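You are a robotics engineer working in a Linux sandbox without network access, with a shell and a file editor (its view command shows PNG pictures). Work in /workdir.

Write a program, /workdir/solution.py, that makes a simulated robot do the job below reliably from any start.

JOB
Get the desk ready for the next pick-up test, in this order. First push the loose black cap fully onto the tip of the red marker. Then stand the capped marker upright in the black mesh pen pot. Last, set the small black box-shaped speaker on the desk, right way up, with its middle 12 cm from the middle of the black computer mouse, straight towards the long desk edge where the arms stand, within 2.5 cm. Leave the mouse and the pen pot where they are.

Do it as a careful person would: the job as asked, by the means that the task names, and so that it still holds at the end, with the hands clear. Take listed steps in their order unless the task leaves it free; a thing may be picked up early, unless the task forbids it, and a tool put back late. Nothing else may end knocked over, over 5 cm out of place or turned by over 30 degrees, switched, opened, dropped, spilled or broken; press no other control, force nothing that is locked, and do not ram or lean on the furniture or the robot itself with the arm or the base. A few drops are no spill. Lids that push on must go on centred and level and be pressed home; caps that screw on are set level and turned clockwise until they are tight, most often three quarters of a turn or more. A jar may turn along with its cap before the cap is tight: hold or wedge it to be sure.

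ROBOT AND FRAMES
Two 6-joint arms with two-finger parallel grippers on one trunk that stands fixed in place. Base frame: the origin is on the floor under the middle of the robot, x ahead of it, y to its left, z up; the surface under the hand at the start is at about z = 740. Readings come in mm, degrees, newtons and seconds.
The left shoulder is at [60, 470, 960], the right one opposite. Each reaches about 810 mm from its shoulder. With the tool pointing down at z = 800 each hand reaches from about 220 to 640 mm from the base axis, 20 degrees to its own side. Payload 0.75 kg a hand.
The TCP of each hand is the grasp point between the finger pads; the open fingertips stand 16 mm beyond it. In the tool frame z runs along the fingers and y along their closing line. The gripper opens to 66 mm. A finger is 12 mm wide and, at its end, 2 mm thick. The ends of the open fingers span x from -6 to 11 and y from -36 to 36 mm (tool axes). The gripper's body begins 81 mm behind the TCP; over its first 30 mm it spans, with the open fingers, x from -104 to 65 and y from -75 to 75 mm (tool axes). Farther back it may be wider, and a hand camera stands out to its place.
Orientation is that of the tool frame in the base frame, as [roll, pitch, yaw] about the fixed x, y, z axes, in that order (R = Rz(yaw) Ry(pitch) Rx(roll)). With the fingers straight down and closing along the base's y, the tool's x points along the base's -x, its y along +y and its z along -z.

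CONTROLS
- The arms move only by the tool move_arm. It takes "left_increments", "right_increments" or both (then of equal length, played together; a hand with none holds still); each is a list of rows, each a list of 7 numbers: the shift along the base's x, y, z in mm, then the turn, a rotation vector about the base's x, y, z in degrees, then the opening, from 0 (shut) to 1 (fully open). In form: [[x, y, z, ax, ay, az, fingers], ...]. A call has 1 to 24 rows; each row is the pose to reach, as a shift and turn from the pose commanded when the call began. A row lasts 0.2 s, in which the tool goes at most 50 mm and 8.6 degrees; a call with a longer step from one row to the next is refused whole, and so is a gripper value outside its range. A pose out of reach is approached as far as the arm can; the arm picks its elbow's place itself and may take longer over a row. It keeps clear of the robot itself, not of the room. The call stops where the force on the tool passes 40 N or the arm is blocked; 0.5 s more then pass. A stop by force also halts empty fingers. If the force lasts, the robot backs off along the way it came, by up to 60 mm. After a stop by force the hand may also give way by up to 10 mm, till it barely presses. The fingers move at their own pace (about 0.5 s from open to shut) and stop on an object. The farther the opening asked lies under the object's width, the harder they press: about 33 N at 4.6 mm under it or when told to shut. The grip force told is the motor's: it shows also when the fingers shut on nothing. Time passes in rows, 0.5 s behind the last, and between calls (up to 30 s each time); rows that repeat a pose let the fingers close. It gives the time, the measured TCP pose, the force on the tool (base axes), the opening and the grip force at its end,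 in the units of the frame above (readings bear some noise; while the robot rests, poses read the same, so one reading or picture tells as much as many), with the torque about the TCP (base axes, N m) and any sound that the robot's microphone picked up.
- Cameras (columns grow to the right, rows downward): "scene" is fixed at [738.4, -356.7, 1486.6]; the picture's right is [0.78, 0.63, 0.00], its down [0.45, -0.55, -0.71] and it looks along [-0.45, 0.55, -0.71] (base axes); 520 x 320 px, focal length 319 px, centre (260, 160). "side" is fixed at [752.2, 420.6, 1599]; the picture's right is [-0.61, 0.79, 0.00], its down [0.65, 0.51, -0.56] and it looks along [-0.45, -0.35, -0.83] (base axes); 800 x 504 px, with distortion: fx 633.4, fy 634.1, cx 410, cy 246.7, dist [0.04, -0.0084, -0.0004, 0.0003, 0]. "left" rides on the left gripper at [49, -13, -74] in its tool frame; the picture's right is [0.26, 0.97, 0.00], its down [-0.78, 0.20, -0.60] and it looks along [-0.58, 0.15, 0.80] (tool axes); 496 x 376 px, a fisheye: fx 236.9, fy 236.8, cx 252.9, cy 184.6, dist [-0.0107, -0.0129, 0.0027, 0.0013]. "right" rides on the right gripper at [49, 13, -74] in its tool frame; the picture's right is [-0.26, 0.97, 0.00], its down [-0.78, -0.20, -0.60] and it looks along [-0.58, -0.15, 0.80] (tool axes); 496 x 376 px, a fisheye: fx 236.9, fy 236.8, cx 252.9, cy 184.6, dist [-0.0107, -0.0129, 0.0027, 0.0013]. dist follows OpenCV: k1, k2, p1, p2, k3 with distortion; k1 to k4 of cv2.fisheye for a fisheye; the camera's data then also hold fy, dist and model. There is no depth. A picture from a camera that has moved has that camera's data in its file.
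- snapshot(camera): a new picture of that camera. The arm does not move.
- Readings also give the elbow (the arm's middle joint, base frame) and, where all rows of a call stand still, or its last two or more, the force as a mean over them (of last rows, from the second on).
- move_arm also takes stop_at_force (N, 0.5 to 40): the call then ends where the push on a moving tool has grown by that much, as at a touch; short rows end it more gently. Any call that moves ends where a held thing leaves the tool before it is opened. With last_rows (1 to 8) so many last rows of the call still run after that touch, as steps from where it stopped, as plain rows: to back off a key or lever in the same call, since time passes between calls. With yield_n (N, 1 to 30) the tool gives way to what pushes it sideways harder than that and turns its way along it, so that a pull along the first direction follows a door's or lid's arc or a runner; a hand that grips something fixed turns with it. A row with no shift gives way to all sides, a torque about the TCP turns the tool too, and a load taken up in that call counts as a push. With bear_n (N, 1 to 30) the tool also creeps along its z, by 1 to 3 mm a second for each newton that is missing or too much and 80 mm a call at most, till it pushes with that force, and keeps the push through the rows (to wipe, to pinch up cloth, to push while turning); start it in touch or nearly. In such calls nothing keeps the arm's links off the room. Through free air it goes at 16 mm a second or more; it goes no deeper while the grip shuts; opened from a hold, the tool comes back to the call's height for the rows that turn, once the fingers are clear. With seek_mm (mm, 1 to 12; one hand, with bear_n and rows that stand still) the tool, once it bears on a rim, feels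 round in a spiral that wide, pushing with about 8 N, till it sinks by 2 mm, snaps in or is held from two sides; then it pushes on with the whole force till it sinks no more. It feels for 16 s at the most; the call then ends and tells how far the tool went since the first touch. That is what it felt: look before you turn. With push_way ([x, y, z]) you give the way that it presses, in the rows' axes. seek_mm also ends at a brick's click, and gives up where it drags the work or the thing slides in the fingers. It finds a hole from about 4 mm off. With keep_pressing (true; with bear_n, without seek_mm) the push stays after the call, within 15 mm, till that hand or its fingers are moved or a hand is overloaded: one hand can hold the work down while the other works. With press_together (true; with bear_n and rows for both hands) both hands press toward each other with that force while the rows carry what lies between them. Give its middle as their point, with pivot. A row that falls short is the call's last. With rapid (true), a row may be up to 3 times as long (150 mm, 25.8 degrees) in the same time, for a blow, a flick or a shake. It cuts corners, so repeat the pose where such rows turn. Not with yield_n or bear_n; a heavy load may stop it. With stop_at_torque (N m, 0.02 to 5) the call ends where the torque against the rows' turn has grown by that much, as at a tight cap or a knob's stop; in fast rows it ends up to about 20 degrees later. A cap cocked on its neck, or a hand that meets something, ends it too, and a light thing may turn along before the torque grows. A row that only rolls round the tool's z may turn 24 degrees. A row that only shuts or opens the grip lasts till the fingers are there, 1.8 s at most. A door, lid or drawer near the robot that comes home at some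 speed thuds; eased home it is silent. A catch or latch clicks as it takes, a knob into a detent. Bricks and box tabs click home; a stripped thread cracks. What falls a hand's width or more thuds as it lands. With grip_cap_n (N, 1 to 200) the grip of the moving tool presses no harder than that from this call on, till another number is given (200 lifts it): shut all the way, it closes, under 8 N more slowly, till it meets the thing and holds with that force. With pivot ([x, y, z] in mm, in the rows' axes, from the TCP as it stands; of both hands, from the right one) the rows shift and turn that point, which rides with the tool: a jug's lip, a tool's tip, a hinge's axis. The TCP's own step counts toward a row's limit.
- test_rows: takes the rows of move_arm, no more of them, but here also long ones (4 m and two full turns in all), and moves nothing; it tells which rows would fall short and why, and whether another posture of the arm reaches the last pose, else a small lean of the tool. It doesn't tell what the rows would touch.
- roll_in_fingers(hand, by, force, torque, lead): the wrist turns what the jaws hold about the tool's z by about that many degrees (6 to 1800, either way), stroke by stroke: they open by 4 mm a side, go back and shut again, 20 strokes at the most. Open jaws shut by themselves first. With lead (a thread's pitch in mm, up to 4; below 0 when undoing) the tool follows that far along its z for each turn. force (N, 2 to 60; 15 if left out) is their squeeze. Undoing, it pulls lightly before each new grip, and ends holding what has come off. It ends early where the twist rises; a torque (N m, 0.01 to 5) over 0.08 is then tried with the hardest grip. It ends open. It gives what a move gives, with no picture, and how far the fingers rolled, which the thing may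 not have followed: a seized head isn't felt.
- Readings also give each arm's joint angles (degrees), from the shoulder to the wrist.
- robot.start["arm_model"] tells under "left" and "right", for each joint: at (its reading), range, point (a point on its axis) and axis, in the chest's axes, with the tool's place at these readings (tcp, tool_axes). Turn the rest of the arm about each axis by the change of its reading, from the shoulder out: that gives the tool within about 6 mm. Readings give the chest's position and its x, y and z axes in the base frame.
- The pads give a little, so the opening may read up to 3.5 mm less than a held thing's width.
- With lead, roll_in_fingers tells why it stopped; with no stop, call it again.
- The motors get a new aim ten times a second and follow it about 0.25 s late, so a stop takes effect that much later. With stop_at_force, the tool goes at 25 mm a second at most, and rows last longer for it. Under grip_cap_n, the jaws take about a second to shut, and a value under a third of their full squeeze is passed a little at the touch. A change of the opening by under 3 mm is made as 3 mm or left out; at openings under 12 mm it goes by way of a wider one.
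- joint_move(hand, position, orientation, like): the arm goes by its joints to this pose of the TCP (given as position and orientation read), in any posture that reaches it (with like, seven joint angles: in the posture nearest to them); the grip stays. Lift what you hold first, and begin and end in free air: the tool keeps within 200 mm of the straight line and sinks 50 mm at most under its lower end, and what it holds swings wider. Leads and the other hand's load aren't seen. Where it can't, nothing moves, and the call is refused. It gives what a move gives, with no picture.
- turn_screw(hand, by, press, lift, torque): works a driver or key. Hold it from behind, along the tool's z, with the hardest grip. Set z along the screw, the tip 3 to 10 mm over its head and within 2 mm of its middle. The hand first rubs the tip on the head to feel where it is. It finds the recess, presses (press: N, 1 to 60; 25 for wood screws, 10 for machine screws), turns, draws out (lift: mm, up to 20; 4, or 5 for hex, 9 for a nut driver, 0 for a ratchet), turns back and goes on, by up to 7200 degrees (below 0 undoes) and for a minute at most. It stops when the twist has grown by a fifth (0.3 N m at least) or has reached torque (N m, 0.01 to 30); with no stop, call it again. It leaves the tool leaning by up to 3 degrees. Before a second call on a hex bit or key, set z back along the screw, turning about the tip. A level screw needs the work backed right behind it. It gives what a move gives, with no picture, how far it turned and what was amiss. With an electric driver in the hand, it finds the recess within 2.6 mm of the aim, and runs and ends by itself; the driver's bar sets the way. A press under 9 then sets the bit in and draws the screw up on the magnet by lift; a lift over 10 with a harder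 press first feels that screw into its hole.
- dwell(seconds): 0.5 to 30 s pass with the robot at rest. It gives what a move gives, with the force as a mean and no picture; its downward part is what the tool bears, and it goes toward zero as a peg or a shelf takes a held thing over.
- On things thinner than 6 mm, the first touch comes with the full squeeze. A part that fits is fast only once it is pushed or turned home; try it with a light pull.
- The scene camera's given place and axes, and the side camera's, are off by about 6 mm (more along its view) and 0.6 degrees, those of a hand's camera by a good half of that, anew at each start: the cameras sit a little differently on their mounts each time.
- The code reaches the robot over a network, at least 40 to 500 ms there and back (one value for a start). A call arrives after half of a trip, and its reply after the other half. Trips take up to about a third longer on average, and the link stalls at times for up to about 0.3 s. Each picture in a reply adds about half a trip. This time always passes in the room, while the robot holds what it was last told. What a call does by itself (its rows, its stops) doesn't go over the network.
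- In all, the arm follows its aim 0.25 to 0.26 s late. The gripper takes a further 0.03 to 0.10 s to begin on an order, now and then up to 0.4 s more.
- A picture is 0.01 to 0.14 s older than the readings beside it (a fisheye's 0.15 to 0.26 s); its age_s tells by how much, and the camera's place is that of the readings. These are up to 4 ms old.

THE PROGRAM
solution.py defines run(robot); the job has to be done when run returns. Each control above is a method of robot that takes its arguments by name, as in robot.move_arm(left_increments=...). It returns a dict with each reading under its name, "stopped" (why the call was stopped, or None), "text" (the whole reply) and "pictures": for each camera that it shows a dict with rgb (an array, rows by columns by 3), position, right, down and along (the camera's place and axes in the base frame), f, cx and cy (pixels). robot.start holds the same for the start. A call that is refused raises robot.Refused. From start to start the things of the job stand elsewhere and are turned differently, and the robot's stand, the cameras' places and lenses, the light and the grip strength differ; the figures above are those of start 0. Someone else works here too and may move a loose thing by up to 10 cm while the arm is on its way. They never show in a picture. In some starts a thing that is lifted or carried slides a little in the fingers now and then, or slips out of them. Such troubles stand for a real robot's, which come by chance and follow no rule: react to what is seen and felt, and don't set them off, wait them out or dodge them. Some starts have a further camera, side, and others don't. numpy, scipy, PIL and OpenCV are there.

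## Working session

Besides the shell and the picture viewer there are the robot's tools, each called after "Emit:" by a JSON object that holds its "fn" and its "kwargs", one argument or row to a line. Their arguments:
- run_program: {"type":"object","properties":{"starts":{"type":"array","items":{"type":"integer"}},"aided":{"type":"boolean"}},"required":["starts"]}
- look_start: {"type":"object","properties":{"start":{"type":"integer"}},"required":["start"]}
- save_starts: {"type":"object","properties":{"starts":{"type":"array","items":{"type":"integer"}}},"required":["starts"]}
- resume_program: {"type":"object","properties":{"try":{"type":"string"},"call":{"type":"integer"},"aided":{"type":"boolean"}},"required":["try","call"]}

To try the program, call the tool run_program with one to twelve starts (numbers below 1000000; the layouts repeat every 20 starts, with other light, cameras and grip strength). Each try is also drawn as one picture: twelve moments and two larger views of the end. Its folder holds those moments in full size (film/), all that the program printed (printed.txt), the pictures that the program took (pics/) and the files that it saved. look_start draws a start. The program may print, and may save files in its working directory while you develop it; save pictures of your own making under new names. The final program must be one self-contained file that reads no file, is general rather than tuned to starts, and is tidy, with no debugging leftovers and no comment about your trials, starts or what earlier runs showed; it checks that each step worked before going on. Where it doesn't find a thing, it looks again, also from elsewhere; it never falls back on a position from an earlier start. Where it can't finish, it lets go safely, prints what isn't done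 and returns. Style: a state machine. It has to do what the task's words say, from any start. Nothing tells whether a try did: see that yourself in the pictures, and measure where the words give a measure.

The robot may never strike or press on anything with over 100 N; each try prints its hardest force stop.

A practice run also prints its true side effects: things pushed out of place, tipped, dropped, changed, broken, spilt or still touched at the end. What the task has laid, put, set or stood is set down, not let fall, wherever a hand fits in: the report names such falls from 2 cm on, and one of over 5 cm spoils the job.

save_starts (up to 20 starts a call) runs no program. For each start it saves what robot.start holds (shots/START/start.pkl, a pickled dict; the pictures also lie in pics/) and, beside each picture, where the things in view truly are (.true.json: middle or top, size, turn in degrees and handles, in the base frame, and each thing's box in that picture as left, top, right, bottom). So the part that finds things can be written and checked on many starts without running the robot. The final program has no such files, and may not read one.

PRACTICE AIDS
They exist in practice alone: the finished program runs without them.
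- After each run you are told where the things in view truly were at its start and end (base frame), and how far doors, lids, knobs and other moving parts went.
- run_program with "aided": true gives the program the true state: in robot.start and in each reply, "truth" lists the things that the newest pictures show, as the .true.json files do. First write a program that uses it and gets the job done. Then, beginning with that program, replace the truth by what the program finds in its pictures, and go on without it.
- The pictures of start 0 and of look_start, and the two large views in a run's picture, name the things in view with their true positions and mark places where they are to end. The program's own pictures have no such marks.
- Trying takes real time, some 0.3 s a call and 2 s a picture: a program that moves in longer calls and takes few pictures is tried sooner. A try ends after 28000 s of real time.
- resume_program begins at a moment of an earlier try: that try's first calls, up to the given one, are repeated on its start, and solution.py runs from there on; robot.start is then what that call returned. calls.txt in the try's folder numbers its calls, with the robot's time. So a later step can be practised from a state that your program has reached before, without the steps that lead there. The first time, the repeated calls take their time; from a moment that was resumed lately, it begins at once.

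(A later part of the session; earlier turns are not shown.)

```bash
cd /workdir; ls; wc -l src/*.py; cat mk.sh; ls runs | tail -20
```

```text
crop.py
dev
keep_031.py
mk.sh
mont.py
pics
runs
shots
solution.py
src
src_027
start0
tabul.py
v
   70 src/a_head.py
  182 src/b_shapes.py
  199 src/c_vision.py
  359 src/d_arm.py
  186 src/e_eyes.py
  231 src/f_plan.py
  160 src/g_join.py
  390 src/h_job.py
 1777 total
#!/bin/bash
# mk.sh [final]
cd /workdir; cat src/[a-z]_*.py > solution.py; [ "$1" = final ] || cat v/trace.py >> solution.py; python3 -c "import ast;ast.parse(open('solution.py').read())"
026_start27
026_start7
027_start10
027_start11
027_start12
027_start13
027_start14
028_start10
029_start10
029_start5
030_start10
030_start15
030_start16
030_start18
030_start19
030_start3
031_start109
031_start115
032_start20
032_start24
```

```bash
cd /workdir; cat src/a_head.py src/b_shapes.py src/c_vision.py
```

```text
"""Cap the red marker, stand it in the pen pot and set the speaker down before the mouse.

Lengths are in mm, angles in degrees and forces in N, in the base frame unless said otherwise.
"""
from dataclasses import dataclass, field, replace

import cv2
import numpy as np
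from scipy.ndimage import map_coordinates
from scipy.optimize import least_squares
from scipy.spatial.transform import Rotation

DESK = 740.0
WORK_AREA = np.array([[200.0, -400.0], [800.0, 460.0]])
X, Y, Z = np.eye(3)


# ---------------------------------------------------------------- geometry

def norm(v):
    return np.linalg.norm(v, axis=-1)


def unit(v):
    v = np.asarray(v, float)
    return v / (norm(v)[..., None] + 1e-12)


def dot(a, b):
    return (a * b).sum(-1)


def turn(vector):
    """Rotation matrices of rotation vectors."""
    vector = np.asarray(vector, float)
    matrices = Rotation.from_rotvec(vector.reshape(-1, 3), degrees=True).as_matrix()
    return matrices.reshape(vector.shape + (3,))


def about(axis, angle):
    return turn(np.asarray(angle, float)[..., None] * axis)


def turn_vector(matrix):
    return Rotation.from_matrix(matrix).as_rotvec(degrees=True)


def apply(matrix, vector):
    return (matrix @ np.asarray(vector, float)[..., None])[..., 0]


def inverse(matrix):
    return np.swapaxes(matrix, -1, -2)


def frame(x, y):
    """Axes with the given x and with y as near to the given one as it can be."""
    x, y = np.broadcast_arrays(unit(x), y)
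    y = unit(y - x * dot(x, y)[..., None])
    return np.stack([x, y, np.cross(x, y)], -1)


def grid(*ranges):
    return np.stack(np.meshgrid(*ranges, indexing='ij'), -1).reshape(-1, len(ranges)).astype(float)


def wrap(angle, period=360):
    return (angle + period / 2) % period - period / 2


# ---------------------------------------------------------------- shapes
# An outline is what an eye sees of a shape's rim: points, outward normals and the colour inside.

BLACK, RED = 0, 1
MARKER_LENGTH, CAP_LENGTH, CAP_DEPTH = 126.0, 50.0, 38.0
POT_RADIUS, POT_HEIGHT = 40.0, 98.0


def ring(radius, count=24):
    angles = np.linspace(0, 2 * np.pi, count, endpoint=False)
    return radius * np.stack([np.cos(angles), np.sin(angles)], -1)


def disc_x(x, radius):
    return np.insert(ring(radius), 0, x, axis=1)


def disc_z(z, radius):
    return np.insert(ring(radius, 36), 2, z, axis=1)


def hull_outline(corners, eye, count, colour=BLACK):
    """Outline of a convex body."""
    middle = corners.mean(0)
    axes = frame(middle - eye, [0.31, 0.83, 0.47])
    seen = (corners - eye) @ axes
    flat = 100 * seen[:, 1:] / seen[:, :1]
    order = cv2.convexHull(flat.astype(np.float32), returnPoints=False)[:, 0]
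    order = np.append(order, order[0])
    lengths = np.append(0, np.cumsum(norm(np.diff(flat[order], axis=0))))
    along = (np.arange(count) + 0.5) * lengths[-1] / count
    side = np.searchsorted(lengths, along) - 1
    tangents = corners[order[side + 1]] - corners[order[side]]
    points = corners[order[side]] + tangents * ((along - lengths[side]) / np.diff(lengths)[side])[:, None]
    normals = unit(np.cross(tangents, points - eye))
    return points, normals * np.sign(dot(normals, points - middle))[:, None], np.full(count, colour)


def joined(*outlines):
    return tuple(np.concatenate(part) for part in zip(*outlines))


def only(outline, keep):
    return tuple(part[keep(outline[0])] for part in outline)


def marker_outline(eye):
    """The red parts of the marker; its tip is at the origin and points along x."""
    across = unit(np.cross(X, eye))
    facing = np.cross(across, X)
    back = np.r_[3:37:3, 41:57:3, 91:121:3].astype(float)
    radius = np.interp(back, [0, 9, 10, 19, 37.9, 38, 88, 121], [0.7, 2.0, 2.4, 4.2, 4.7, 6, 6, 4.8])
    parts = [(-back[:, None] * X + side * radius[:, None] * across, np.tile(side * across, (len(back), 1)))
             for side in (-1, 1)]
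    angles = np.radians([55, 72, 90, 108, 125])[:, None]
    for x, size, outward in ((0, 0.5, 1), (-58, 6, -1), (-87.5, 6, 1), (-121.5, 4.8, -1)):
        points = x * X + size * (np.cos(angles) * across + np.sin(angles) * facing)
        parts.append((points, np.tile(outward * X, (len(points), 1))))
    points, normals = joined(*parts)
    return points, normals, np.full(len(points), RED)


CAP_CORNERS = np.vstack([disc_x(0, 6.5), disc_x(-47, 6.5), disc_x(-CAP_LENGTH, 4.8)])


def cap_outline(eye):
    """The cap; its mouth is at the origin and opens along x, and its closed end bears a red disc."""
    points, normals, colours = hull_outline(CAP_CORNERS, eye, 56)
    if unit(eye + CAP_LENGTH * X)[0] < -0.3 and norm(eye) < 400:
        colours[points[:, 0] < 0.3 - CAP_LENGTH] = RED
    return points, normals, colours


def capped_outline(eye):
    """The marker with the cap on, in the marker's axes."""
    points, normals, colours = cap_outline((eye + CAP_DEPTH * X) * [-1, -1, 1])
    cap = points * [-1, -1, 1] - CAP_DEPTH * X, normals * [-1, -1, 1], colours
    return joined(only(marker_outline(eye), lambda p: p[:, 0] < -CAP_DEPTH),
                  only(cap, lambda p: p[:, 0] > 2 - CAP_DEPTH))


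def mouse_corners():
    sections = [(-53, 6, 10), (-48, 17, 19), (-38, 26, 29), (-22, 31, 37), (-5, 31, 39), (15, 30, 36),
                (35, 28, 29), (47, 23, 22), (53, 14, 17)]
    arch = [(1, 0.05), (1, 0.35), (0.85, 0.68), (0.5, 0.92), (0.15, 1)]
    return np.array([(x, side * width * a, height * b)
                     for x, width, height in sections for a, b in arch for side in (-1, 1)])


MOUSE_CORNERS = mouse_corners()


def mouse_outline(eye):
    return hull_outline(MOUSE_CORNERS, eye, 60)


def pot_outline(eye):
    return joined(hull_outline(np.vstack([disc_z(0, 39.5), disc_z(4, 39.5)]), eye, 44),
                  hull_outline(disc_z(POT_HEIGHT - 1.5, POT_RADIUS), eye, 36))


def finger_outline(eye):
    """The edges of the fully open fingers, in the tool's axes."""
    edges = [((7.4, 34, 16.8), (15.5, 50, -22), 16, X), ((7.4, 32.7, 16.8), (-2.3, 32.7, 16.8), 5, Z),
             ((-2.3, 32.7, 16.8), (-18.9, 37, -35), 14, -X)]
    parts = []
    for mirror in ([1, 1, 1], [1, -1, 1]):
        for start, end, count, outward in edges:
            points = np.linspace(start, end, count + 2)[1:-1] * mirror
            normals = unit(np.cross(points[-1] - points[0], points - eye))
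            parts.append((points, normals * np.sign(normals @ outward)[:, None], np.full(count, BLACK)))
    return joined(*parts)


@dataclass(frozen=True, eq=False)
class Shape:
    """A thing in one way of resting on the desk."""
    name: str
    outline: object
    size: tuple                 # length along its heading, width, height
    rounding: float             # of its corners, seen from above
    period: float               # it looks the same after this turn; 0 if it is round
    least: float                # score that a sighting needs
    probe: tuple                # a point on it that has the colour below
    colour: int = BLACK
    origin: tuple = (0, 0, 0)   # of its outline, from the desk under its middle
    axes: np.ndarray = field(default_factory=lambda: np.eye(3))
    front: np.ndarray = None    # the way that the speaker's cone or the cap's red end faces

    def pose(self, base, heading):
        rest = about(Z, heading)
        return rest @ self.axes, base + apply(rest, self.origin)


def speaker_shape(size, front, least):
    corners = grid([-0.5, 0.5], [-0.5, 0.5], [0, 1]) * np.subtract(size, 1)
    return Shape('speaker', lambda eye: hull_outline(corners, eye, 48), size, 2, 180, least, corners[-1] - 4,
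                 front=front)


MARKER = Shape('marker', marker_outline, (126, 12, 12), 6, 360, 0.38, (20, 0, 6), RED, (63, 0, 6))
CAPPED = Shape('marker', capped_outline, (138, 13, 13), 6, 360, 0.38, (-45, 0, 6), RED, (57, 0, 6))
CAP = Shape('cap', cap_outline, (14, 14, 50), 7, 0, 0.42, (0, 0, 20), axes=frame(-Z, Y))
FALLEN_CAP = Shape('cap', cap_outline, (50, 14, 14), 6, 360, 0.5, (0, 0, 6), origin=(25, 0, 6.5), front=-X)
MOUSE = Shape('mouse', mouse_outline, (106, 62, 39), 22, 360, 0.46, (0, 24, 10))
SPEAKER = speaker_shape((46, 35, 20), Z, 0.42)
OVERTURNED = speaker_shape((46, 35, 20), -Z, 0.42)
ON_SIDE = speaker_shape((46, 20, 35), -Y, 0.5)
ON_END = speaker_shape((35, 20, 46), -Y, 0.5)
POT = Shape('pot', pot_outline, (80, 80, POT_HEIGHT), 40, 0, 0.27, (0, 0, 3))
FULL_POT = replace(POT, size=(90, 90, 142), rounding=45)


@dataclass(eq=False)
class Thing:
    """A shape at a place on the desk, with its score and the camera's skew where it was seen."""
    shape: Shape
    base: np.ndarray
    heading: float
    score: float = 1.0
    skew: np.ndarray = field(default_factory=lambda: np.zeros(3))

    @property
    def xy(self):
        return self.base[:2]

    def pose(self):
        return self.shape.pose(self.base, self.heading)

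    def near(self, other, distance, angle):
        return (self.shape is other.shape and norm(self.xy - other.xy) < distance
                and abs(wrap(self.heading - other.heading, self.shape.period or 1)) < angle)

    def distance(self, points):
        """From points to the upright prism that holds the thing."""
        size, rounding = np.array(self.shape.size), self.shape.rounding
        local = (points - np.append(self.xy, DESK)) @ about(Z, self.heading)
        beside = norm(np.maximum(abs(local[..., :2]) - size[:2] / 2 + rounding, 0)) - rounding
        above = local[..., 2] - size[2]
        return np.hypot(np.maximum(beside, 0), np.maximum(above, 0)) + np.minimum(np.maximum(beside, above), 0)


# ---------------------------------------------------------------- vision

def camera_pose(picture):
    return frame(picture['right'], np.array(picture['down'], float)), np.array(picture['position'], float)


class View:
    """One picture, as maps of what is black, what is red and what the robot does not hide.

    The camera may truly be turned about `pivot`; `skew` is the best guess of that turn.
    """

    def __init__(self, picture, axes, eye, pivot=None, skew=np.zeros(3), doubt=0.0):
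        self.axes, self.eye = axes, eye
        self.focal = np.array([picture['f'], picture.get('fy', picture['f'])], float)
        self.centre = np.array([picture['cx'], picture['cy']], float)
        self.fisheye = picture.get('model') == 'fisheye'
        self.dist = np.array(picture.get('dist', np.zeros(5)), float)
        self.pivot = self.eye if pivot is None else pivot
        self.skew, self.doubt = skew, doubt
        rgb = cv2.GaussianBlur(np.asarray(picture['rgb'], np.float32), (0, 0), 0.6)
        red, green, blue = np.moveaxis(rgb, -1, 0)
        value = rgb.max(-1)
        redness = (red - np.maximum(green, blue)) / (red + green + 25)
        wood = (red > 1.12 * blue) & (redness < 0.22) & (value > 0.55 * np.percentile(value, 97))
        bright, tint = (np.median(value[wood]), np.median(redness[wood])) if wood.sum() > 500 else (190.0, 0.08)
        self.light = value / bright
        self.maps = [np.clip((0.72 - self.light) / 0.42, 0, 1), np.clip((redness - tint - 0.07) / 0.28, 0, 1)]
        self.open = np.zeros(value.shape, np.float32)
        self.open[1:-1, 1:-1] = 1
        if self.fisheye:
            rows, columns = np.indices(value.shape)
            self.open[np.hypot(columns - self.centre[0], rows - self.centre[1]) > 1.03 * self.focal[0]] = 0

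    def project(self, points):
        v = (points - self.eye) @ self.axes
        k = self.dist
        if self.fisheye:
            radius = np.hypot(v[..., 0], v[..., 1]) + 1e-9
            angle = np.arctan2(radius, v[..., 2])
            a = np.minimum(angle, 1.4) ** 2
            flat = v[..., :2] * (angle * (1 + a * (k[0] + a * (k[1] + a * (k[2] + a * k[3])))) / radius)[..., None]
        else:
            x, y = np.moveaxis(v[..., :2] / np.maximum(v[..., 2:], 1), -1, 0)
            r = np.minimum(x * x + y * y, 2)
            gain = 1 + r * (k[0] + r * (k[1] + r * k[4]))
            flat = np.stack([x * gain + 2 * k[2] * x * y + k[3] * (r + 2 * x * x),
                             y * gain + k[2] * (r + 2 * y * y) + 2 * k[3] * x * y], -1)
        return flat * self.focal + self.centre

    def unskew(self, axes, origin, skew):
        """Where a true pose appears to be, if the camera is truly turned by `skew`."""
        back = turn(-skew)
        return back @ axes, self.pivot + apply(back, origin - self.pivot)

    def hide(self, centres, radii):
        """Mark what lies behind these spheres as not seen."""
        depths = (centres - self.eye) @ self.axes[:, 2]
        ranges = norm(centres - self.eye)
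        for pixel, radius, depth, far in zip(self.project(centres), radii, depths, ranges):
            if depth > 0.3 * far and far > 1.5 * radius:
                size = self.focal[0] * radius / (far if self.fisheye else depth)
                cv2.circle(self.open, (int(pixel[0]), int(pixel[1])), int(size + 1.5), 0, -1)

    @staticmethod
    def read(image, pixels):
        return map_coordinates(image, [pixels[..., 1], pixels[..., 0]], order=1)

    def colour_at(self, colours, pixels):
        """Each outline point's own colour; the points run along the second last axis of `pixels`."""
        values = np.zeros(pixels.shape[:-1])
        for colour in np.unique(colours):
            values[..., colours == colour] = self.read(self.maps[colour], pixels[..., colours == colour, :])
        return values

    def across(self, points, normals):
        """Pixels of outline points, the outward way in the picture, and the pixels per mm."""
        pixels = self.project(points)
        return pixels, unit(self.project(points + 0.1 * normals) - pixels), self.focal[0] / norm(points - self.eye)

    def match(self, points, normals, colours, band):
        """How well outlines part the colour within them from its lack without: 1 at best."""
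        pixels, outward, scale = self.across(points, normals)
        step = outward * np.maximum(band * scale, 1.0)[..., None]
        inner, outer = pixels - 0.8 * step, pixels + 1.3 * step
        seen = self.read(self.open, inner) * self.read(self.open, outer)
        contrast = self.colour_at(colours, inner) - self.colour_at(colours, outer)
        return (seen * contrast).sum(-1) / np.maximum(seen.sum(-1), 0.7 * len(colours))

    def edges(self, points, normals, colours, reach):
        """For outline points: pixel, outward way, how far out the colour's edge lies, and its strength."""
        pixels, outward, scale = self.across(points, normals)
        reach = max(2.0, reach * np.median(scale))
        steps = np.arange(-int(reach) - 3, int(reach) + 3.1, 0.5)
        lines = pixels + steps[:, None, None] * outward
        fall = -np.gradient(self.colour_at(colours, lines), axis=0) * (self.read(self.open, lines) > 0.9)
        smooth = cv2.GaussianBlur(fall, (1, 9), 0, sigmaY=1.5)
        best = np.argmax(smooth * np.exp(-0.7 * (steps[:, None] / reach) ** 2), axis=0)
        near = np.maximum(fall, 0) * (abs(steps[:, None] - steps[best]) < 2.1)
        strength = near.sum(0)
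        offset = (near * steps[:, None]).sum(0) / (strength + 1e-9)
        usable = self.read(self.open, pixels) * self.read(self.open, pixels + offset[:, None] * outward)
        return pixels, outward, offset, np.clip((strength - 0.2) / 0.4, 0, 1) * (usable > 0.9)


def placed(view, outline, axes, origin):
    """An outline in the base frame; of many poses, the rim that the middle one shows is used for all."""
    middle = axes.size // 18
    points, normals, colours = outline((view.eye - origin.reshape(-1, 3)[middle]) @ axes.reshape(-1, 3, 3)[middle])
    return points @ inverse(axes) + origin[..., None, :], normals @ inverse(axes), colours


@dataclass
class Sight:
    """An outline in a view, with the function that turns parameters into its axes and origin."""
    view: View
    outline: object
    pose: object

    def score(self, values, band=1.8):
        return self.view.match(*placed(self.view, self.outline, *self.pose(values)), band)


def search(sights, prior, spread, count=1200):
    """The parameters that fit best, of many drawn ever more narrowly from their covariance."""
    random, root = np.random.default_rng(0), np.linalg.cholesky(spread)
    best = np.zeros(len(prior))
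    for width in (1.4, 0.7, 0.3):
        draws = best + width * random.normal(size=(count, len(prior)))
        draws[count // 2] = best
        scores = sum(sight.score(prior + draws @ root.T, 1.5 + width) for sight in sights)
        best = draws[np.argmax(scores - 0.002 * dot(draws, draws))]
    return prior + root @ best


def fit(sights, prior, spread, first=None, reaches=(6, 4, 3, 2, 1.5, 1.5)):
    """Adjust parameters till the outlines lie on the pictures' edges; gives them and their covariance."""
    count, extra = len(prior), len(sights)
    values = np.array(prior if first is None else first, float)
    stiffness = 4 * np.eye(count + extra)
    stiffness[:count, :count] = np.linalg.inv(spread)
    nudges = 0.01 * np.vstack([np.zeros(count), np.eye(count)])
    for reach in reaches:
        parts = []
        for sight, blur in zip(sights, np.eye(extra)):
            points, normals, colours = placed(sight.view, sight.outline, *sight.pose(values + nudges))
            pixels, outward, offset, weight = sight.view.edges(points[0], normals[0], colours, reach)
            slopes = dot(sight.view.project(points[1:]) - pixels, outward).T / 0.01
            parts.append((np.hstack([slopes, np.tile(blur, (len(slopes), 1))]), offset, weight))
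        slopes, offset, weight = joined(*parts)
        pull = stiffness @ np.append(prior - values, np.zeros(extra))
        step = np.zeros(count + extra)
        for softness in (2 * reach, reach, 0.7 * reach, 0.7 * reach):
            trust = 0.7 * weight / (1 + ((offset - slopes @ step) / softness) ** 2) ** 2
            normal = slopes.T @ (slopes * trust[:, None]) + stiffness
            step = np.linalg.solve(normal, slopes.T @ (trust * offset) + pull)
        values += step[:count]
    return values, np.linalg.inv(normal)[:count, :count]


def refine(view, thing, within=None):
    """Fit a thing's place, heading and height, and the camera's skew, to one view.

    With `within`, the thing is known to be about that near to the given place, and is searched for there.
    """
    shape = thing.shape
    sight = Sight(view, shape.outline, lambda v: view.unskew(*shape.pose(v[..., :3], v[..., 3]), v[..., 4:]))
    doubt = np.array([within or 80, within or 80, 1.1 * view.doubt, 6 if within else 30, *[view.doubt] * 3]) + 0.01
    prior = np.r_[thing.xy, DESK, thing.heading, view.skew], np.diag(doubt ** 2)
    values, _ = fit([sight], *prior, search([sight], *prior) if within else None)
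    return Thing(shape, values[:3], values[3] if shape.period else 0.0, float(sight.score(values)), values[4:])


def find(view, shape, area=WORK_AREA, count=3):
    """The places within an area where a shape fits one view best, the best first."""
    spots = grid(*[np.arange(low, high, 5) for low, high in area.T], [DESK])
    tiles = (spots[:, :2] - area[0]) // 100 @ [1, 100]
    colour = view.maps[shape.colour] * view.open
    trials = []
    for heading in np.arange(0, shape.period or 1, 10 if shape.size[0] > 120 else 15):
        probes = view.unskew(np.eye(3), spots + about(Z, heading) @ shape.probe, view.skew)[1]
        likely = view.read(colour, view.project(probes)) > 0.4
        for tile in np.unique(tiles[likely]):
            bases = spots[likely & (tiles == tile)]
            poses = view.unskew(*shape.pose(bases, np.full(len(bases), heading)), view.skew)
            points, normals, colours = placed(view, shape.outline, *poses)
            scores = view.match(points[:, ::2], normals[:, ::2], colours[::2], 3.5)
            trials += [Thing(shape, bases[k], heading, scores[k]) for k in np.argsort(-scores)[:3]]
    seeds = []
    for trial in best_first(trials):
        if trial.score > 0.15 and len(seeds) < count and not any(trial.near(seed, 20, 50) for seed in seeds):
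            seeds.append(trial)
    return best_first(refine(view, seed) for seed in seeds)


def best_first(things):
    return sorted(things, key=lambda thing: -thing.score)
```

```bash
cd /workdir; cat src/d_arm.py src/e_eyes.py
```

```text
# ---------------------------------------------------------------- arms

FULL_OPENING = 66.0
PLATFORM_EDGE, PLATFORM_TOP = 190.0, 860.0
PAD = np.array([2.5, 0, 0])     # middle line of the finger pads, in the tool's axes
FINGERTIP = 16.4
HAND_CAMERA = np.array([49.0, 0, -74])
FIRST_GAP = 30.0                # between the tip and the cap where the hands meet


def finger_spheres():
    """Spheres (x, y, z, radius) that fill one finger; y counts from its pad."""
    spheres = []
    for z in (14, 9, 3, -4, -12, -21, -31, -42, -54, -66):
        low, high = -2.3 - 0.3 * (17 - z), 7.4 + 0.2 * (17 - z)
        thickness = min(1.5 + (0.42 if z > -25 else 0.66) * (17 - z), 44)
        radius = np.clip(thickness / 2, 2.5, 12)
        for x in np.linspace(low + radius, high - radius, 3 if z > 0 else 2):
            spheres += [(x, y, z, radius) for y in {radius, max(radius, thickness - radius)}]
    return np.array(spheres)


FINGER_SPHERES = finger_spheres()
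HAND_SPHERES = np.array(
    [(x, y, -95, 22) for x in (-5, 15) for y in (-56, -28, 0, 28, 56)]
    + [(-80, 0, -108, 30), (-42, 0, -120, 20), (52, -14, -82, 19), (52, 14, -82, 19), (45, 0, -108, 22),
       (0, 0, -135, 36), (0, 0, -170, 38), (0, 0, -205, 40)], float)


class Trouble(Exception):
    """A step did not go as planned; the desk has to be looked at again."""


@dataclass(eq=False)
class Held:
    """A thing in the fingers: the axes and origin of its outline, in the tool's axes."""
    shape: Shape
    axes: np.ndarray
    origin: np.ndarray
    DOUBT = np.array([4, 0.6, 2.5, 5, 0.8])    # of the values that `moved` takes

    def moved(self, values):
        """Axes and origin after a shift (3 values) and a turn (2) between the pads, which close along y."""
        ways = self.axes.T if abs(self.axes[1, 1]) > 0.5 else self.axes.T[[1, 0, 2]]
        twist, pads = turn(values[..., 3:5] @ ways[1:]), PAD + 10 * Z
        return twist @ self.axes, pads + apply(twist, self.origin - pads) + values[..., :3] @ ways

    def tool_pose(self, axes, origin):
        """Where the tool is when the thing has a pose."""
        axes = axes @ self.axes.T
        return origin - axes @ self.origin, axes

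    def fit_for_capping(self):
        """Whether the marker or the cap still points out of the fingers, and is held at a good place."""
        behind = (self.origin - PAD - 12 * Z) @ self.axes[:, 0]
        least, most = (CAP_DEPTH + 6, 75) if self.shape is MARKER else (18, CAP_LENGTH - 3)
        return least < behind < most and self.axes[2, 0] > 0.2

    def spheres(self):
        if self.shape.name == 'speaker':
            centres, radius = grid([-0.5, 0.5], [-0.5, 0.5], [0, 1]) * np.subtract(self.shape.size, 20) + 10 * Z, 12
        else:
            front = CAP_LENGTH - CAP_DEPTH if self.shape is CAPPED else 0
            back = CAP_LENGTH if self.shape.name == 'cap' else MARKER_LENGTH
            centres, radius = grid(np.linspace(front - 5, 5 - back, int(back / 8)), [0], [0]), 7
        return np.insert(centres @ self.axes.T + self.origin, 3, radius, axis=1)


class Arm:
    """One arm: its kinematics, its latest readings and what it was last told."""
    SLACK = np.array([0.15, 1.0, 0.42, 0.15, 0.18, 0.1])    # what friction holds back of each joint's command
    STIFFNESS = np.array([175, 180, 380, 68, 110, 30])      # N m per radian
    LIGHT = [0, 3, 4, 5]    # the joints of least friction
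    ELBOW_OFFSET = 11.3
    STRETCHED = 64      # elbow reading under which the arm is nearly straight

    def __init__(self, name, start):
        model = start['arm_model'][name]
        points = np.array(model['point'])
        self.name, self.side = name, 1 if name == 'left' else -1
        self.shoulder = points[1] + start['chest position'][2] * Z
        self.upper, self.fore = norm(points[3] - points[1]), norm(points[5] - points[3])
        self.hand = norm(np.array(model['tcp']) - points[5])
        self.grip, self.held = 1.0, None
        self.skew = np.zeros(3)     # from the hand's axes as read to the true ones
        self.read(start)
        self.restart()
        axes, eye = camera_pose(start['pictures'][name])
        self.camera = self.axes.T @ axes, (eye - self.position) @ self.axes     # in the tool's axes

    def read(self, reply):
        self.position = np.array(reply[self.name + '_position'], float)
        self.axes = Rotation.from_euler('xyz', reply[self.name + '_orientation'], degrees=True).as_matrix()
        self.opening = reply[self.name + '_opening']
        self.joints = self.solve(self.position, self.axes)

    def restart(self):
        """Take the measured pose as the commanded one."""
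        self.command, self.sag, self.slack = self.joints, np.zeros(6), np.zeros(6)

    def links(self, joints):
        """Elbow, wrist, TCP and tool axes."""
        q = np.moveaxis(joints, -1, 0)
        swing = about(Z, q[0])
        forearm = swing @ about(Y, q[1] + q[2])
        axes = forearm @ about(Z, q[3]) @ about(Y, q[4]) @ about(Z, q[5])
        elbow = self.shoulder + self.upper * (swing @ about(Y, q[1] + self.ELBOW_OFFSET))[..., 2]
        wrist = elbow + self.fore * forearm[..., 2]
        return elbow, wrist, wrist + self.hand * axes[..., 2], axes

    def solve(self, position, axes):
        """Joint angles for tool poses; out of reach, the elbow comes out straight."""
        x, y, z = np.moveaxis(position - self.hand * axes[..., 2] - self.shoulder, -1, 0)
        bend = np.arccos(np.clip((x * x + y * y + z * z - self.upper ** 2 - self.fore ** 2)
                                 / (2 * self.upper * self.fore), -1, 1))
        lean = np.arctan2(np.hypot(x, y), z) - np.arctan2(self.fore * np.sin(bend),
                                                          self.upper + self.fore * np.cos(bend))
        swing, lean, bend = np.degrees([np.arctan2(y, x), lean, bend])
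        m = inverse(about(Z, swing) @ about(Y, lean + bend)) @ axes
        wrist = np.degrees([np.arctan2(m[..., 1, 2], m[..., 0, 2]), np.arccos(np.clip(m[..., 2, 2], -1, 1)),
                            np.arctan2(m[..., 2, 1], -m[..., 2, 0])])
        return np.stack([swing, lean - self.ELBOW_OFFSET, bend + self.ELBOW_OFFSET, *wrist], -1)

    @staticmethod
    def strain(joints):
        """How awkward postures are: under 1 is easy, infinite is not to be taken."""
        q = np.moveaxis(joints, -1, 0)
        cost = ((np.maximum(70 - q[2], 0) / 15) ** 2 + (np.maximum(q[2] - 130, 0) / 12) ** 2
                + (q[3] / 120) ** 4 + ((q[4] - 70) / 45) ** 4 + (q[5] / 155) ** 6)
        allowed = ((q[1] > -90) & (q[1] < 68) & (q[2] > 30) & (q[2] < 160) & (abs(q[3]) < 160)
                   & (q[4] > 14) & (q[4] < 121) & (abs(q[5]) < 166))
        return np.where(allowed, cost, np.inf)

    def eased(self, path):
        """The path, stepped wherever the shoulder and elbow of a stretched arm would turn against each other.

        Their friction would then read as a force that stops the arm; the one that raises the hand goes first.
        """
        points, nudge = [], np.array([0, 0.05, 0.05, 0, 0, 0])
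        for start, end in zip([self.joints, *path], path):
            change = end - start
            if change[1] * change[2] >= 0 or min(start[2], end[2]) > self.STRETCHED:
                points.append(end)
                continue
            stairs = np.linspace(start, end, int(abs(change[2]) / 4) + 2)
            for a, b in zip(stairs, stairs[1:]):
                top = np.where(nudge, np.minimum(a, b), (a + b) / 2)
                points += [a - nudge, top - 2 * nudge, top - nudge, b]
        return points

    def jacobian(self, point):
        """Shift of a point that rides with the tool (mm), and turn (degrees), per degree of each joint."""
        _, _, positions, axes = self.links(self.joints + 0.01 * np.vstack([np.zeros(6), np.eye(6)]))
        points = positions + apply(axes, (point - positions[0]) @ axes[0])
        return np.hstack([points[1:] - points[0], turn_vector(axes[1:] @ axes[0].T)]).T / 0.01

    def solve_lightly(self, position, axes, lever):
        """Joint angles that take a point of the tool where it is in a near pose, by the light joints alone."""
        weights, joints = np.repeat([1, 0.25], 3), self.joints.copy()
        slopes = self.jacobian(self.position + self.axes @ lever)[:, self.LIGHT] * weights[:, None]
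        for _ in range(3):
            _, _, now, now_axes = self.links(joints)
            error = np.append(position - now + (axes - now_axes) @ lever, turn_vector(axes @ now_axes.T))
            joints[self.LIGHT] += np.linalg.lstsq(slopes, error * weights, rcond=0.003)[0]
        return joints

    def lean_for(self, force, point):
        """How far the joints must be told beyond where they are, to push with a force at a point."""
        torques = np.degrees(self.jacobian(point)[:3]).T @ force / 1000
        return np.degrees(torques / self.STIFFNESS)

    def spheres(self, joints=None, opening=None, loaded=True):
        """Centres and radii of spheres that fill the fingers, the hand, the arm and what it holds."""
        elbow, wrist, position, axes = self.links(self.joints if joints is None else joints)
        finger = FINGER_SPHERES + [0, (self.opening if opening is None else opening) / 2, 0, 0]
        load = [self.held.spheres()] if self.held and loaded else []
        local = np.vstack([finger, finger * [1, -1, 1, 1], *load, HAND_SPHERES])
        steps = np.linspace(0, 1, 7)[1:, None]
        centres = [local[:, :3] @ inverse(axes) + position[..., None, :],
                   wrist[..., None, :] + steps * (elbow - wrist)[..., None, :],
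                   elbow[..., None, :] + steps * (self.shoulder - elbow)[..., None, :]]
        return np.concatenate(centres, -2), np.append(local[:, 3], np.full(12, 42))

    def as_read(self, axes):
        """The axes to be read when the hand truly has the given ones."""
        return turn(-self.skew) @ axes

    def lookout(self, ahead, aside):
        """A pose from which the hand's camera looks down on a point of the desk, `aside` to its own side."""
        target = np.array([ahead, self.side * aside, self.shoulder[2]])
        outward = unit(target - self.shoulder)
        return target - 200 * outward + (DESK + 260 - target[2]) * Z, frame(-outward, np.cross(Z, outward))

    def carried(self, axes, origin):
        """A pose in the tool's axes, in the base frame as read."""
        return self.axes @ axes, self.position + apply(self.axes, origin)


def gap_between(first, second):
    """The least gap between two sets of spheres; of the many small ones, every third is taken."""
    (a, a_radii), (b, b_radii) = [(centres[..., keep, :], radii[keep]) for centres, radii in (first, second)
                                  for keep in [(radii > 15) | (np.arange(len(radii)) % 3 == 0)]]
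    return (norm(a[..., :, None, :] - b[..., None, :, :]) - a_radii[:, None] - b_radii).min((-1, -2))


def gap_to_room(spheres, things):
    """The least gap from spheres to the things and the robot's platform, and from the large ones to the desk."""
    centres, radii = spheres
    platform = np.maximum(centres[..., 0] - PLATFORM_EDGE, centres[..., 2] - PLATFORM_TOP)
    gaps = [platform[..., :-6] - radii[:-6], (centres[..., 2] - DESK - radii)[..., radii > 15]]
    gaps += [thing.distance(centres) - radii for thing in things]
    return np.min([gap.min(-1) for gap in gaps], axis=0)


def crowding(gap):
    """What a gap to the surroundings costs."""
    return np.where(gap > 3, (np.maximum(24 - gap, 0) / 8) ** 2, np.inf)


class Body:
    """Moves the arms, making up for their joints' friction and sag."""

    def __init__(self, robot):
        self.robot = robot
        self.arms = [Arm(name, robot.start) for name in ('left', 'right')]
        self.heard, self.moves = '', 0

    def other(self, arm):
        return self.arms[arm is self.arms[0]]

    def send(self, rows, ends=None):
        """One call, with the joint commands it ends at; raises Trouble where it is stopped or a held thing is gone."""
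        arguments = {arm.name + '_increments': np.asarray(table, float).tolist() for arm, table in rows.items()}
        reply = self.robot.move_arm(**arguments)
        self.moves += 1
        self.heard += str(reply.get('heard') or '')
        trouble = reply['stopped']
        for arm in self.arms:
            arm.read(reply)
            arm.command = (ends or {}).get(arm, arm.command)
            if arm in rows and reply['stopped']:
                arm.restart()
            if arm.held and arm.opening < 0.45 * arm.held.shape.size[1]:
                trouble = f'the {arm.held.shape.name} has slipped out of the {arm.name} hand'
                arm.held = None
        if trouble:
            raise Trouble(trouble)

    def command(self, targets):
        """Send joint commands, one list for each arm and all equally long, in rows short enough."""
        tables = {arm: np.vstack([arm.command, joints]) for arm, joints in targets.items()}
        cuts = 1
        for arm, table in tables.items():
            _, _, positions, axes = arm.links(table)
            cuts = np.maximum(cuts, np.ceil(np.maximum(norm(np.diff(positions, axis=0)) / 44,
                                                       norm(turn_vector(axes[1:] @ inverse(axes[:-1]))) / 7.8)))
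        tables = {arm: np.vstack([np.linspace(a, b, int(cut) + 1)[1:] for a, b, cut in zip(table, table[1:], cuts)])
                  for arm, table in tables.items()}
        for first in range(0, int(cuts.sum()), 24):
            rows, ends = {}, {}
            for arm, table in tables.items():
                _, _, positions, axes = arm.links(np.vstack([arm.command, table[first:first + 24]]))
                rows[arm] = np.insert(np.hstack([positions[1:] - positions[0], turn_vector(axes[1:] @ axes[0].T)]),
                                      6, arm.grip, axis=1)
                ends[arm] = table[first:first + 24][-1]
            self.send(rows, ends)

    def follow(self, arm, path, free=True):
        """Take the joints along a path; in free air, learn from where they end how the arm sags."""
        start, slacks = arm.joints, [arm.slack]
        path = np.vstack([*arm.eased(path), path[-1]])
        for step in np.diff(np.vstack([start, path]), axis=0):
            slacks.append(np.where(abs(step) > 0.02, np.sign(step) * arm.SLACK, slacks[-1]))
        self.command({arm: path + arm.sag + slacks[1:]})
        lag = arm.command - arm.joints
        arm.slack = np.where(abs(arm.joints - start) > 0.12, slacks[-1], np.clip(lag - arm.sag, -arm.SLACK, arm.SLACK))
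        if free:
            arm.sag = lag - arm.slack

    def glide(self, arm, position, axes, step=25, free=True):
        """Move the tool in a straight line."""
        twist = turn_vector(axes @ arm.axes.T)
        count = int(max(norm(position - arm.position) / step, norm(twist) / 6)) + 1
        parts = np.linspace(0, 1, count + 1)[1:, None]
        path = arm.solve(arm.position + parts * (position - arm.position), turn(parts * twist) @ arm.axes)
        if abs(np.diff(np.vstack([arm.joints, path]), axis=0)).max() > 60:
            raise Trouble(f'the {arm.name} wrist cannot follow a straight move')
        self.follow(arm, path, free)

    def settle(self, arm, position, axes, within, lever=np.zeros(3)):
        """Correct what is left, at a point of the tool, with the joints of least friction if they will do."""
        weights = np.array([1, 1, 1, 0.8, 0.8, 0.8])
        for _ in range(4):
            point = arm.position + arm.axes @ lever
            error = np.append(position + axes @ lever - point, turn_vector(axes @ arm.axes.T))
            if norm(error[:3]) < within and norm(error[3:]) < max(within, 1):
                return
            slopes = arm.jacobian(point)
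            for used in ([0, 3, 4, 5], [0, 2, 3, 4, 5], [0, 1, 2, 3, 4, 5]):
                step = np.zeros(6)
                step[used] = np.linalg.lstsq(slopes[:, used] * weights[:, None], error * weights, rcond=None)[0]
                rest = error - slopes @ step
                if norm(rest[:3]) < 0.6 * within and norm(rest[3:]) < 0.7:
                    break
            if norm(error[:3]) > 30 or abs(step).max() > 15:
                raise Trouble(f'the {arm.name} hand does not get to its place')
            self.follow(arm, [arm.joints + step])

    def reach(self, arm, position, axes, within=1.3, step=25, lever=np.zeros(3)):
        self.glide(arm, position, axes, step)
        self.settle(arm, position, axes, within, lever)

    def travel(self, arm, position, axes, things):
        """Go by the joints to a pose, lifting the hand on the way as far as the things need it."""
        goal = arm.solve(position, axes)
        other = self.other(arm).spheres()
        best = None
        for lift, fold in sorted(grid((0, 4, 8, 13, 20, 32, 45), (0, -12, 15, -25, 30)), key=norm):
            raised = np.array([0, -lift, fold, 0, 0, 0])
            corners = [arm.joints, arm.joints + raised, goal + raised, goal] if raised.any() else [arm.joints, goal]
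            if fold and not all(45 < corner[2] < 150 for corner in corners[1:3]):
                continue
            path = np.vstack([np.linspace(a, b, int(np.max(abs(b - a) / [3, 3, 4, 6, 6, 7])) + 2)[1:]
                              for a, b in zip(corners, corners[1:])])
            spheres = arm.spheres(np.vstack([arm.joints, path]), max(arm.opening, arm.grip * FULL_OPENING))
            gaps = np.min([gap_to_room(spheres, things), gap_between(spheres, other),
                           (spheres[0][..., 2] - spheres[1] - DESK).min(-1)], axis=0)
            steps = np.arange(len(gaps))
            needed = np.minimum(35, np.minimum(gaps[0] + 3 * steps, gaps[-1] + 3 * steps[::-1]) - 4)
            spare = (gaps - needed).min()
            if best is None or spare > best[0]:
                best = spare, path
            if spare >= 0:
                break
        if best[0] < -22:
            raise Trouble(f'there is no free way for the {arm.name} hand')
        self.follow(arm, best[1])

    def touch_down(self, arm, position, axes):
        """Lower the tool lightly past a pose till the desk bears it; gives the height at which it does."""
        for depth in np.arange(position[2] - arm.position[2] + 5, 19, 4):
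            self.glide(arm, position - depth * Z, axes, step=6, free=False)
            if arm.position[2] - (position[2] - depth) > np.clip(6 - depth / 2, 3, 6):
                return arm.position[2]
        raise Trouble(f'the {arm.name} hand has not met the desk')

    def rest(self):
        """Let the joints stop creeping, and read them anew."""
        self.send({arm: [[0, 0, 0, 0, 0, 0, arm.grip]] for arm in self.arms})

    def open(self, arm, opening):
        arm.grip, arm.held = min(opening / FULL_OPENING, 1.0), None
        self.send({arm: [[0, 0, 0, 0, 0, 0, arm.grip]] * 2})

    def shut(self, arm):
        arm.grip = 0.0
        self.send({arm: np.zeros((6, 7))})


# ---------------------------------------------------------------- looking

class Eyes:
    """Finds things with all cameras, and keeps a map of where the desk is bare."""
    CELL = 10
    CELLS = grid(np.arange(150, 900, CELL), np.arange(-700, 800, CELL), [DESK]).reshape(75, 150, 3)

    def __init__(self, body):
        self.body = body
        self.hands = {arm.name: arm for arm in body.arms}
        self.cameras = [name for name in ('scene', 'side', 'left', 'right') if name in body.robot.start['pictures']]
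        self.errors = {name: np.zeros(6) for name in self.cameras if name not in self.hands}
        self.bare = np.zeros(self.CELLS.shape[:2], bool)
        self.free = np.zeros(self.bare.shape)
        self.views = {}

    def calibrate(self, arm, picture):
        """Find where the hand's camera truly sits, from its view of the open fingers."""
        sight = Sight(View(picture, *arm.carried(*arm.camera)), finger_outline,
                      lambda v: (np.broadcast_to(arm.axes, v.shape + (3,)), arm.position - v @ arm.axes.T))
        doubt = np.zeros(3), 12 * np.eye(3)
        mount, _ = fit([sight], *doubt, search([sight], *doubt), (3, 2, 1, 1))
        if sight.score(mount) > 0.3:
            arm.camera = arm.camera[0], arm.camera[1] + mount

    def view(self, camera, picture=None, loaded=True, masked=None):
        """A camera's view, with the arms masked out, and what they hold too if `loaded`."""
        picture = picture or self.body.robot.snapshot(camera=camera)['pictures'][camera]
        own = self.hands.get(camera)
        if own:
            view = View(picture, *own.carried(*own.camera), own.position, own.skew, 3.0)
        else:
            axes, eye = camera_pose(picture)
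            view = View(picture, axes, eye + self.errors[camera][:3], skew=self.errors[camera][3:])
        for arm in masked or self.body.arms:
            centres, radii = arm.spheres(loaded=loaded)
            view.hide(centres, radii + (0.5 if arm is own else 8))
        return view

    @staticmethod
    def sightings(view, shapes, area=WORK_AREA):
        """All places where the shapes fit one view, but for those on a thing found before."""
        taken = np.zeros_like(view.open)
        found = []
        for name in dict.fromkeys(shape.name for shape in shapes):
            seen = []
            for thing in best_first(thing for shape in shapes if shape.name == name
                                    for thing in find(view, shape, area) if thing.score > shape.least):
                pixels = view.project(placed(view, thing.shape.outline, *view.unskew(*thing.pose(), thing.skew))[0])
                if view.read(taken, (pixels + pixels.mean(0)) / 2).mean() < 0.6 or thing.shape.colour == RED:
                    seen.append((thing, pixels))
            if seen:
                cv2.fillConvexPoly(taken, cv2.convexHull(seen[0][1].round().astype(np.int32)), 1)
            found += [thing for thing, _ in seen]
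        return found

    def survey(self, shapes, pictures=None):
        """The things that the cameras agree on, by name, each with the sum of its sightings' scores."""
        views = self.views = {camera: self.view(camera, pictures and pictures[camera]) for camera in self.cameras}
        found = {camera: self.sightings(view, shapes) for camera, view in views.items()}
        groups = {}
        for camera, things in found.items():
            for thing in things:
                group = {other: next((t for t in found[other] if t.near(thing, 45 + 10 * views[other].doubt, 25)), None)
                         for other in found}
                group = {other: t for other, t in {**group, camera: thing}.items() if t}
                score = sum(t.score - 0.6 * t.shape.least for t in group.values())
                if score > groups.get(thing.shape.name, (0.4 * thing.shape.least + 0.17,))[0]:
                    groups[thing.shape.name] = score, group
        things = self.adjust(views, groups) if groups else {}
        self.map_desk(views.values(), things)
        return {name: thing if thing.shape.front is None else self.facing(thing) for name, thing in things.items()}

    def facing(self, thing):
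        """The speaker or a fallen cap, turned to face the way that its shiny cone or its red end is seen to."""
        shape, votes = thing.shape, 0
        patch = grid(*[np.linspace(-0.27, 0.27, 9)] * 3) * (1 - abs(shape.front))
        for view in self.views.values():
            seen = refine(view, thing, 8)
            axes, base = view.unskew(about(Z, seen.heading), seen.base, seen.skew)
            for way in (1, -1):
                points = base + ((patch + (way * shape.front + Z) / 2) * shape.size) @ axes.T
                pixels = view.project(points)
                if (seen.score > 0.5 and way * unit(view.eye - points[0]) @ axes @ shape.front > 0.3
                        and view.read(view.open, pixels).min() > 0.9):
                    mark = (view.read(view.maps[RED], pixels).mean() / 0.15 if shape is FALLEN_CAP
                            else view.read(view.light, pixels).std() / 0.065)
                    votes += way * min(mark - 1, 1)
        if votes >= 0:
            return thing
        opposite = {SPEAKER: OVERTURNED, OVERTURNED: SPEAKER}.get(shape, shape)
        return replace(thing, shape=opposite, heading=thing.heading + 180)

    def adjust(self, views, groups):
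        """Place the things, and correct the cameras, so that all lines of sight meet."""
        cameras = list(views)
        middles = np.array([[0, 0, min(next(iter(group.values())).shape.size[2] / 2, 30)]
                            for _, group in groups.values()])
        rays = [(row, cameras.index(camera), views[camera].unskew(np.eye(3), thing.base + middles[row], thing.skew)[1])
                for row, (_, group) in enumerate(groups.values()) for camera, thing in group.items()]
        doubts = np.array([[6.0] * 3 + [3.0] * 3 if camera in self.hands else [7.0] * 3 + [0.55] * 3
                           for camera in cameras])
        known = np.array([self.errors.get(camera, np.zeros(6)) for camera in cameras])

        def split(values):
            return values[:doubts.size].reshape(-1, 6), np.insert(values[doubts.size:].reshape(-1, 2), 2, DESK, axis=1)

        def residuals(values):
            errors, bases = split(values)
            misses = []
            for row, index, seen in rays:
                view = views[cameras[index]]
                point = view.unskew(np.eye(3), bases[row] + middles[row] - errors[index, :3],
                                    view.skew + errors[index, 3:])[1]
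                miss = np.cross(unit(seen - view.eye), point - view.eye) / 1.5
                misses.append(miss / (1 + dot(miss, miss) / 9) ** 0.35)
            return np.append((known + errors) / doubts, misses)

        first = [np.median([thing.xy for thing in group.values()], axis=0) for _, group in groups.values()]
        errors, bases = split(least_squares(residuals, np.append(0 * doubts, first), max_nfev=40).x)
        for camera, error in zip(cameras, errors):
            if camera in self.errors and len(groups) > 2:
                self.errors[camera] = self.errors[camera] + error
        things = {}
        for base, (name, (score, group)) in zip(bases, groups.items()):
            camera = max(group, key=lambda c: group[c].score + (c in self.errors))
            heading = group[camera].heading + (views[camera].skew + errors[cameras.index(camera), 3:]
                                               - group[camera].skew)[2]
            things[name] = Thing(group[camera].shape, base, heading, score)
        return things

    def map_desk(self, views, things):
        """Note for each cell of the desk how far the nearest dark or unseen one is; small things do not count."""
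        seen, light = np.zeros((2, *self.bare.shape), bool)
        for view in views:
            if not view.fisheye:
                pixels = view.project(view.unskew(np.eye(3), self.CELLS, view.skew)[1])
                seen |= view.read(view.open, pixels) > 0.9
                light |= view.read(view.open * (cv2.dilate(view.maps[BLACK], np.ones((3, 3))) < 0.45), pixels) > 0.9
        for name in {'marker', 'cap', 'speaker'} & set(things):
            light |= things[name].distance(self.CELLS) < things[name].shape.size[2] + 10
        self.bare = light | (self.bare & ~seen)
        self.free = self.CELL * cv2.distanceTransform(np.uint8(np.pad(self.bare, 1)), cv2.DIST_L2, 3)[1:-1, 1:-1]

    def room_at(self, points):
        """How far the desk is bare around points."""
        return View.read(self.free, (points[..., 1::-1] - self.CELLS[0, 0, 1::-1]) / self.CELL)

    def red_in(self, pot):
        """Whether the last survey's pictures show red within the pot."""
        inside = pot.base + np.vstack([disc_z(0, POT_RADIUS), disc_z(POT_HEIGHT, POT_RADIUS)])
        areas = []
        for view in self.views.values():
            pixels = view.project(view.unskew(np.eye(3), inside, view.skew)[1])
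            mask = cv2.fillConvexPoly(np.zeros_like(view.open), cv2.convexHull(pixels.round().astype(np.int32)), 1)
            areas.append((mask * view.maps[RED]).sum() * (norm(pot.base - view.eye) / view.focal[0]) ** 2)
        return max(areas) > 60

    def in_fingers(self, arm, held, guesses):
        """Score and values of a thing's fit between the fingers, for each guess of its drop and their doubt."""
        sight = Sight(self.view(arm.name, loaded=False), held.shape.outline, lambda v: arm.carried(*held.moved(v)))
        priors = [(np.array([0, 0, -drop, 0, 0]), np.diag(doubt ** 2)) for drop, doubt in guesses]
        fits = [fit([sight], *prior, search([sight], *prior), (2.5, 2, 1.5, 1))[0] for prior in priors]
        return [(sight.score(values), values) for values in fits]

    def check_hold(self, arm):
        """See how a held thing sits in the fingers, where it may have slid."""
        firm, slid = self.in_fingers(arm, arm.held, [(0, Held.DOUBT), (0, Held.DOUBT * [2, 1.5, 3, 4, 2])])
        score, values = slid if slid[0] > firm[0] + 0.08 else firm
        if score > 0.25:
            arm.held = Held(arm.held.shape, *arm.held.moved(values))

    def left_behind(self, arm, held, rise):
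        """Whether a thing has stayed on the desk, while the hand that let go of it has risen."""
        risen, stayed = self.in_fingers(arm, held, [(drop, np.array([4, 4, 1.2, 3, 3])) for drop in (0, rise)])
        return stayed[0] > risen[0]

    def close_look(self, arm, thing, within):
        """The thing as the hand's camera showed it in the last survey, from near by, or None."""
        seen = refine(self.views[arm.name], thing, within)
        if seen.score < 0.75 * seen.shape.least:
            return None
        arm.skew = seen.skew
        return seen
```

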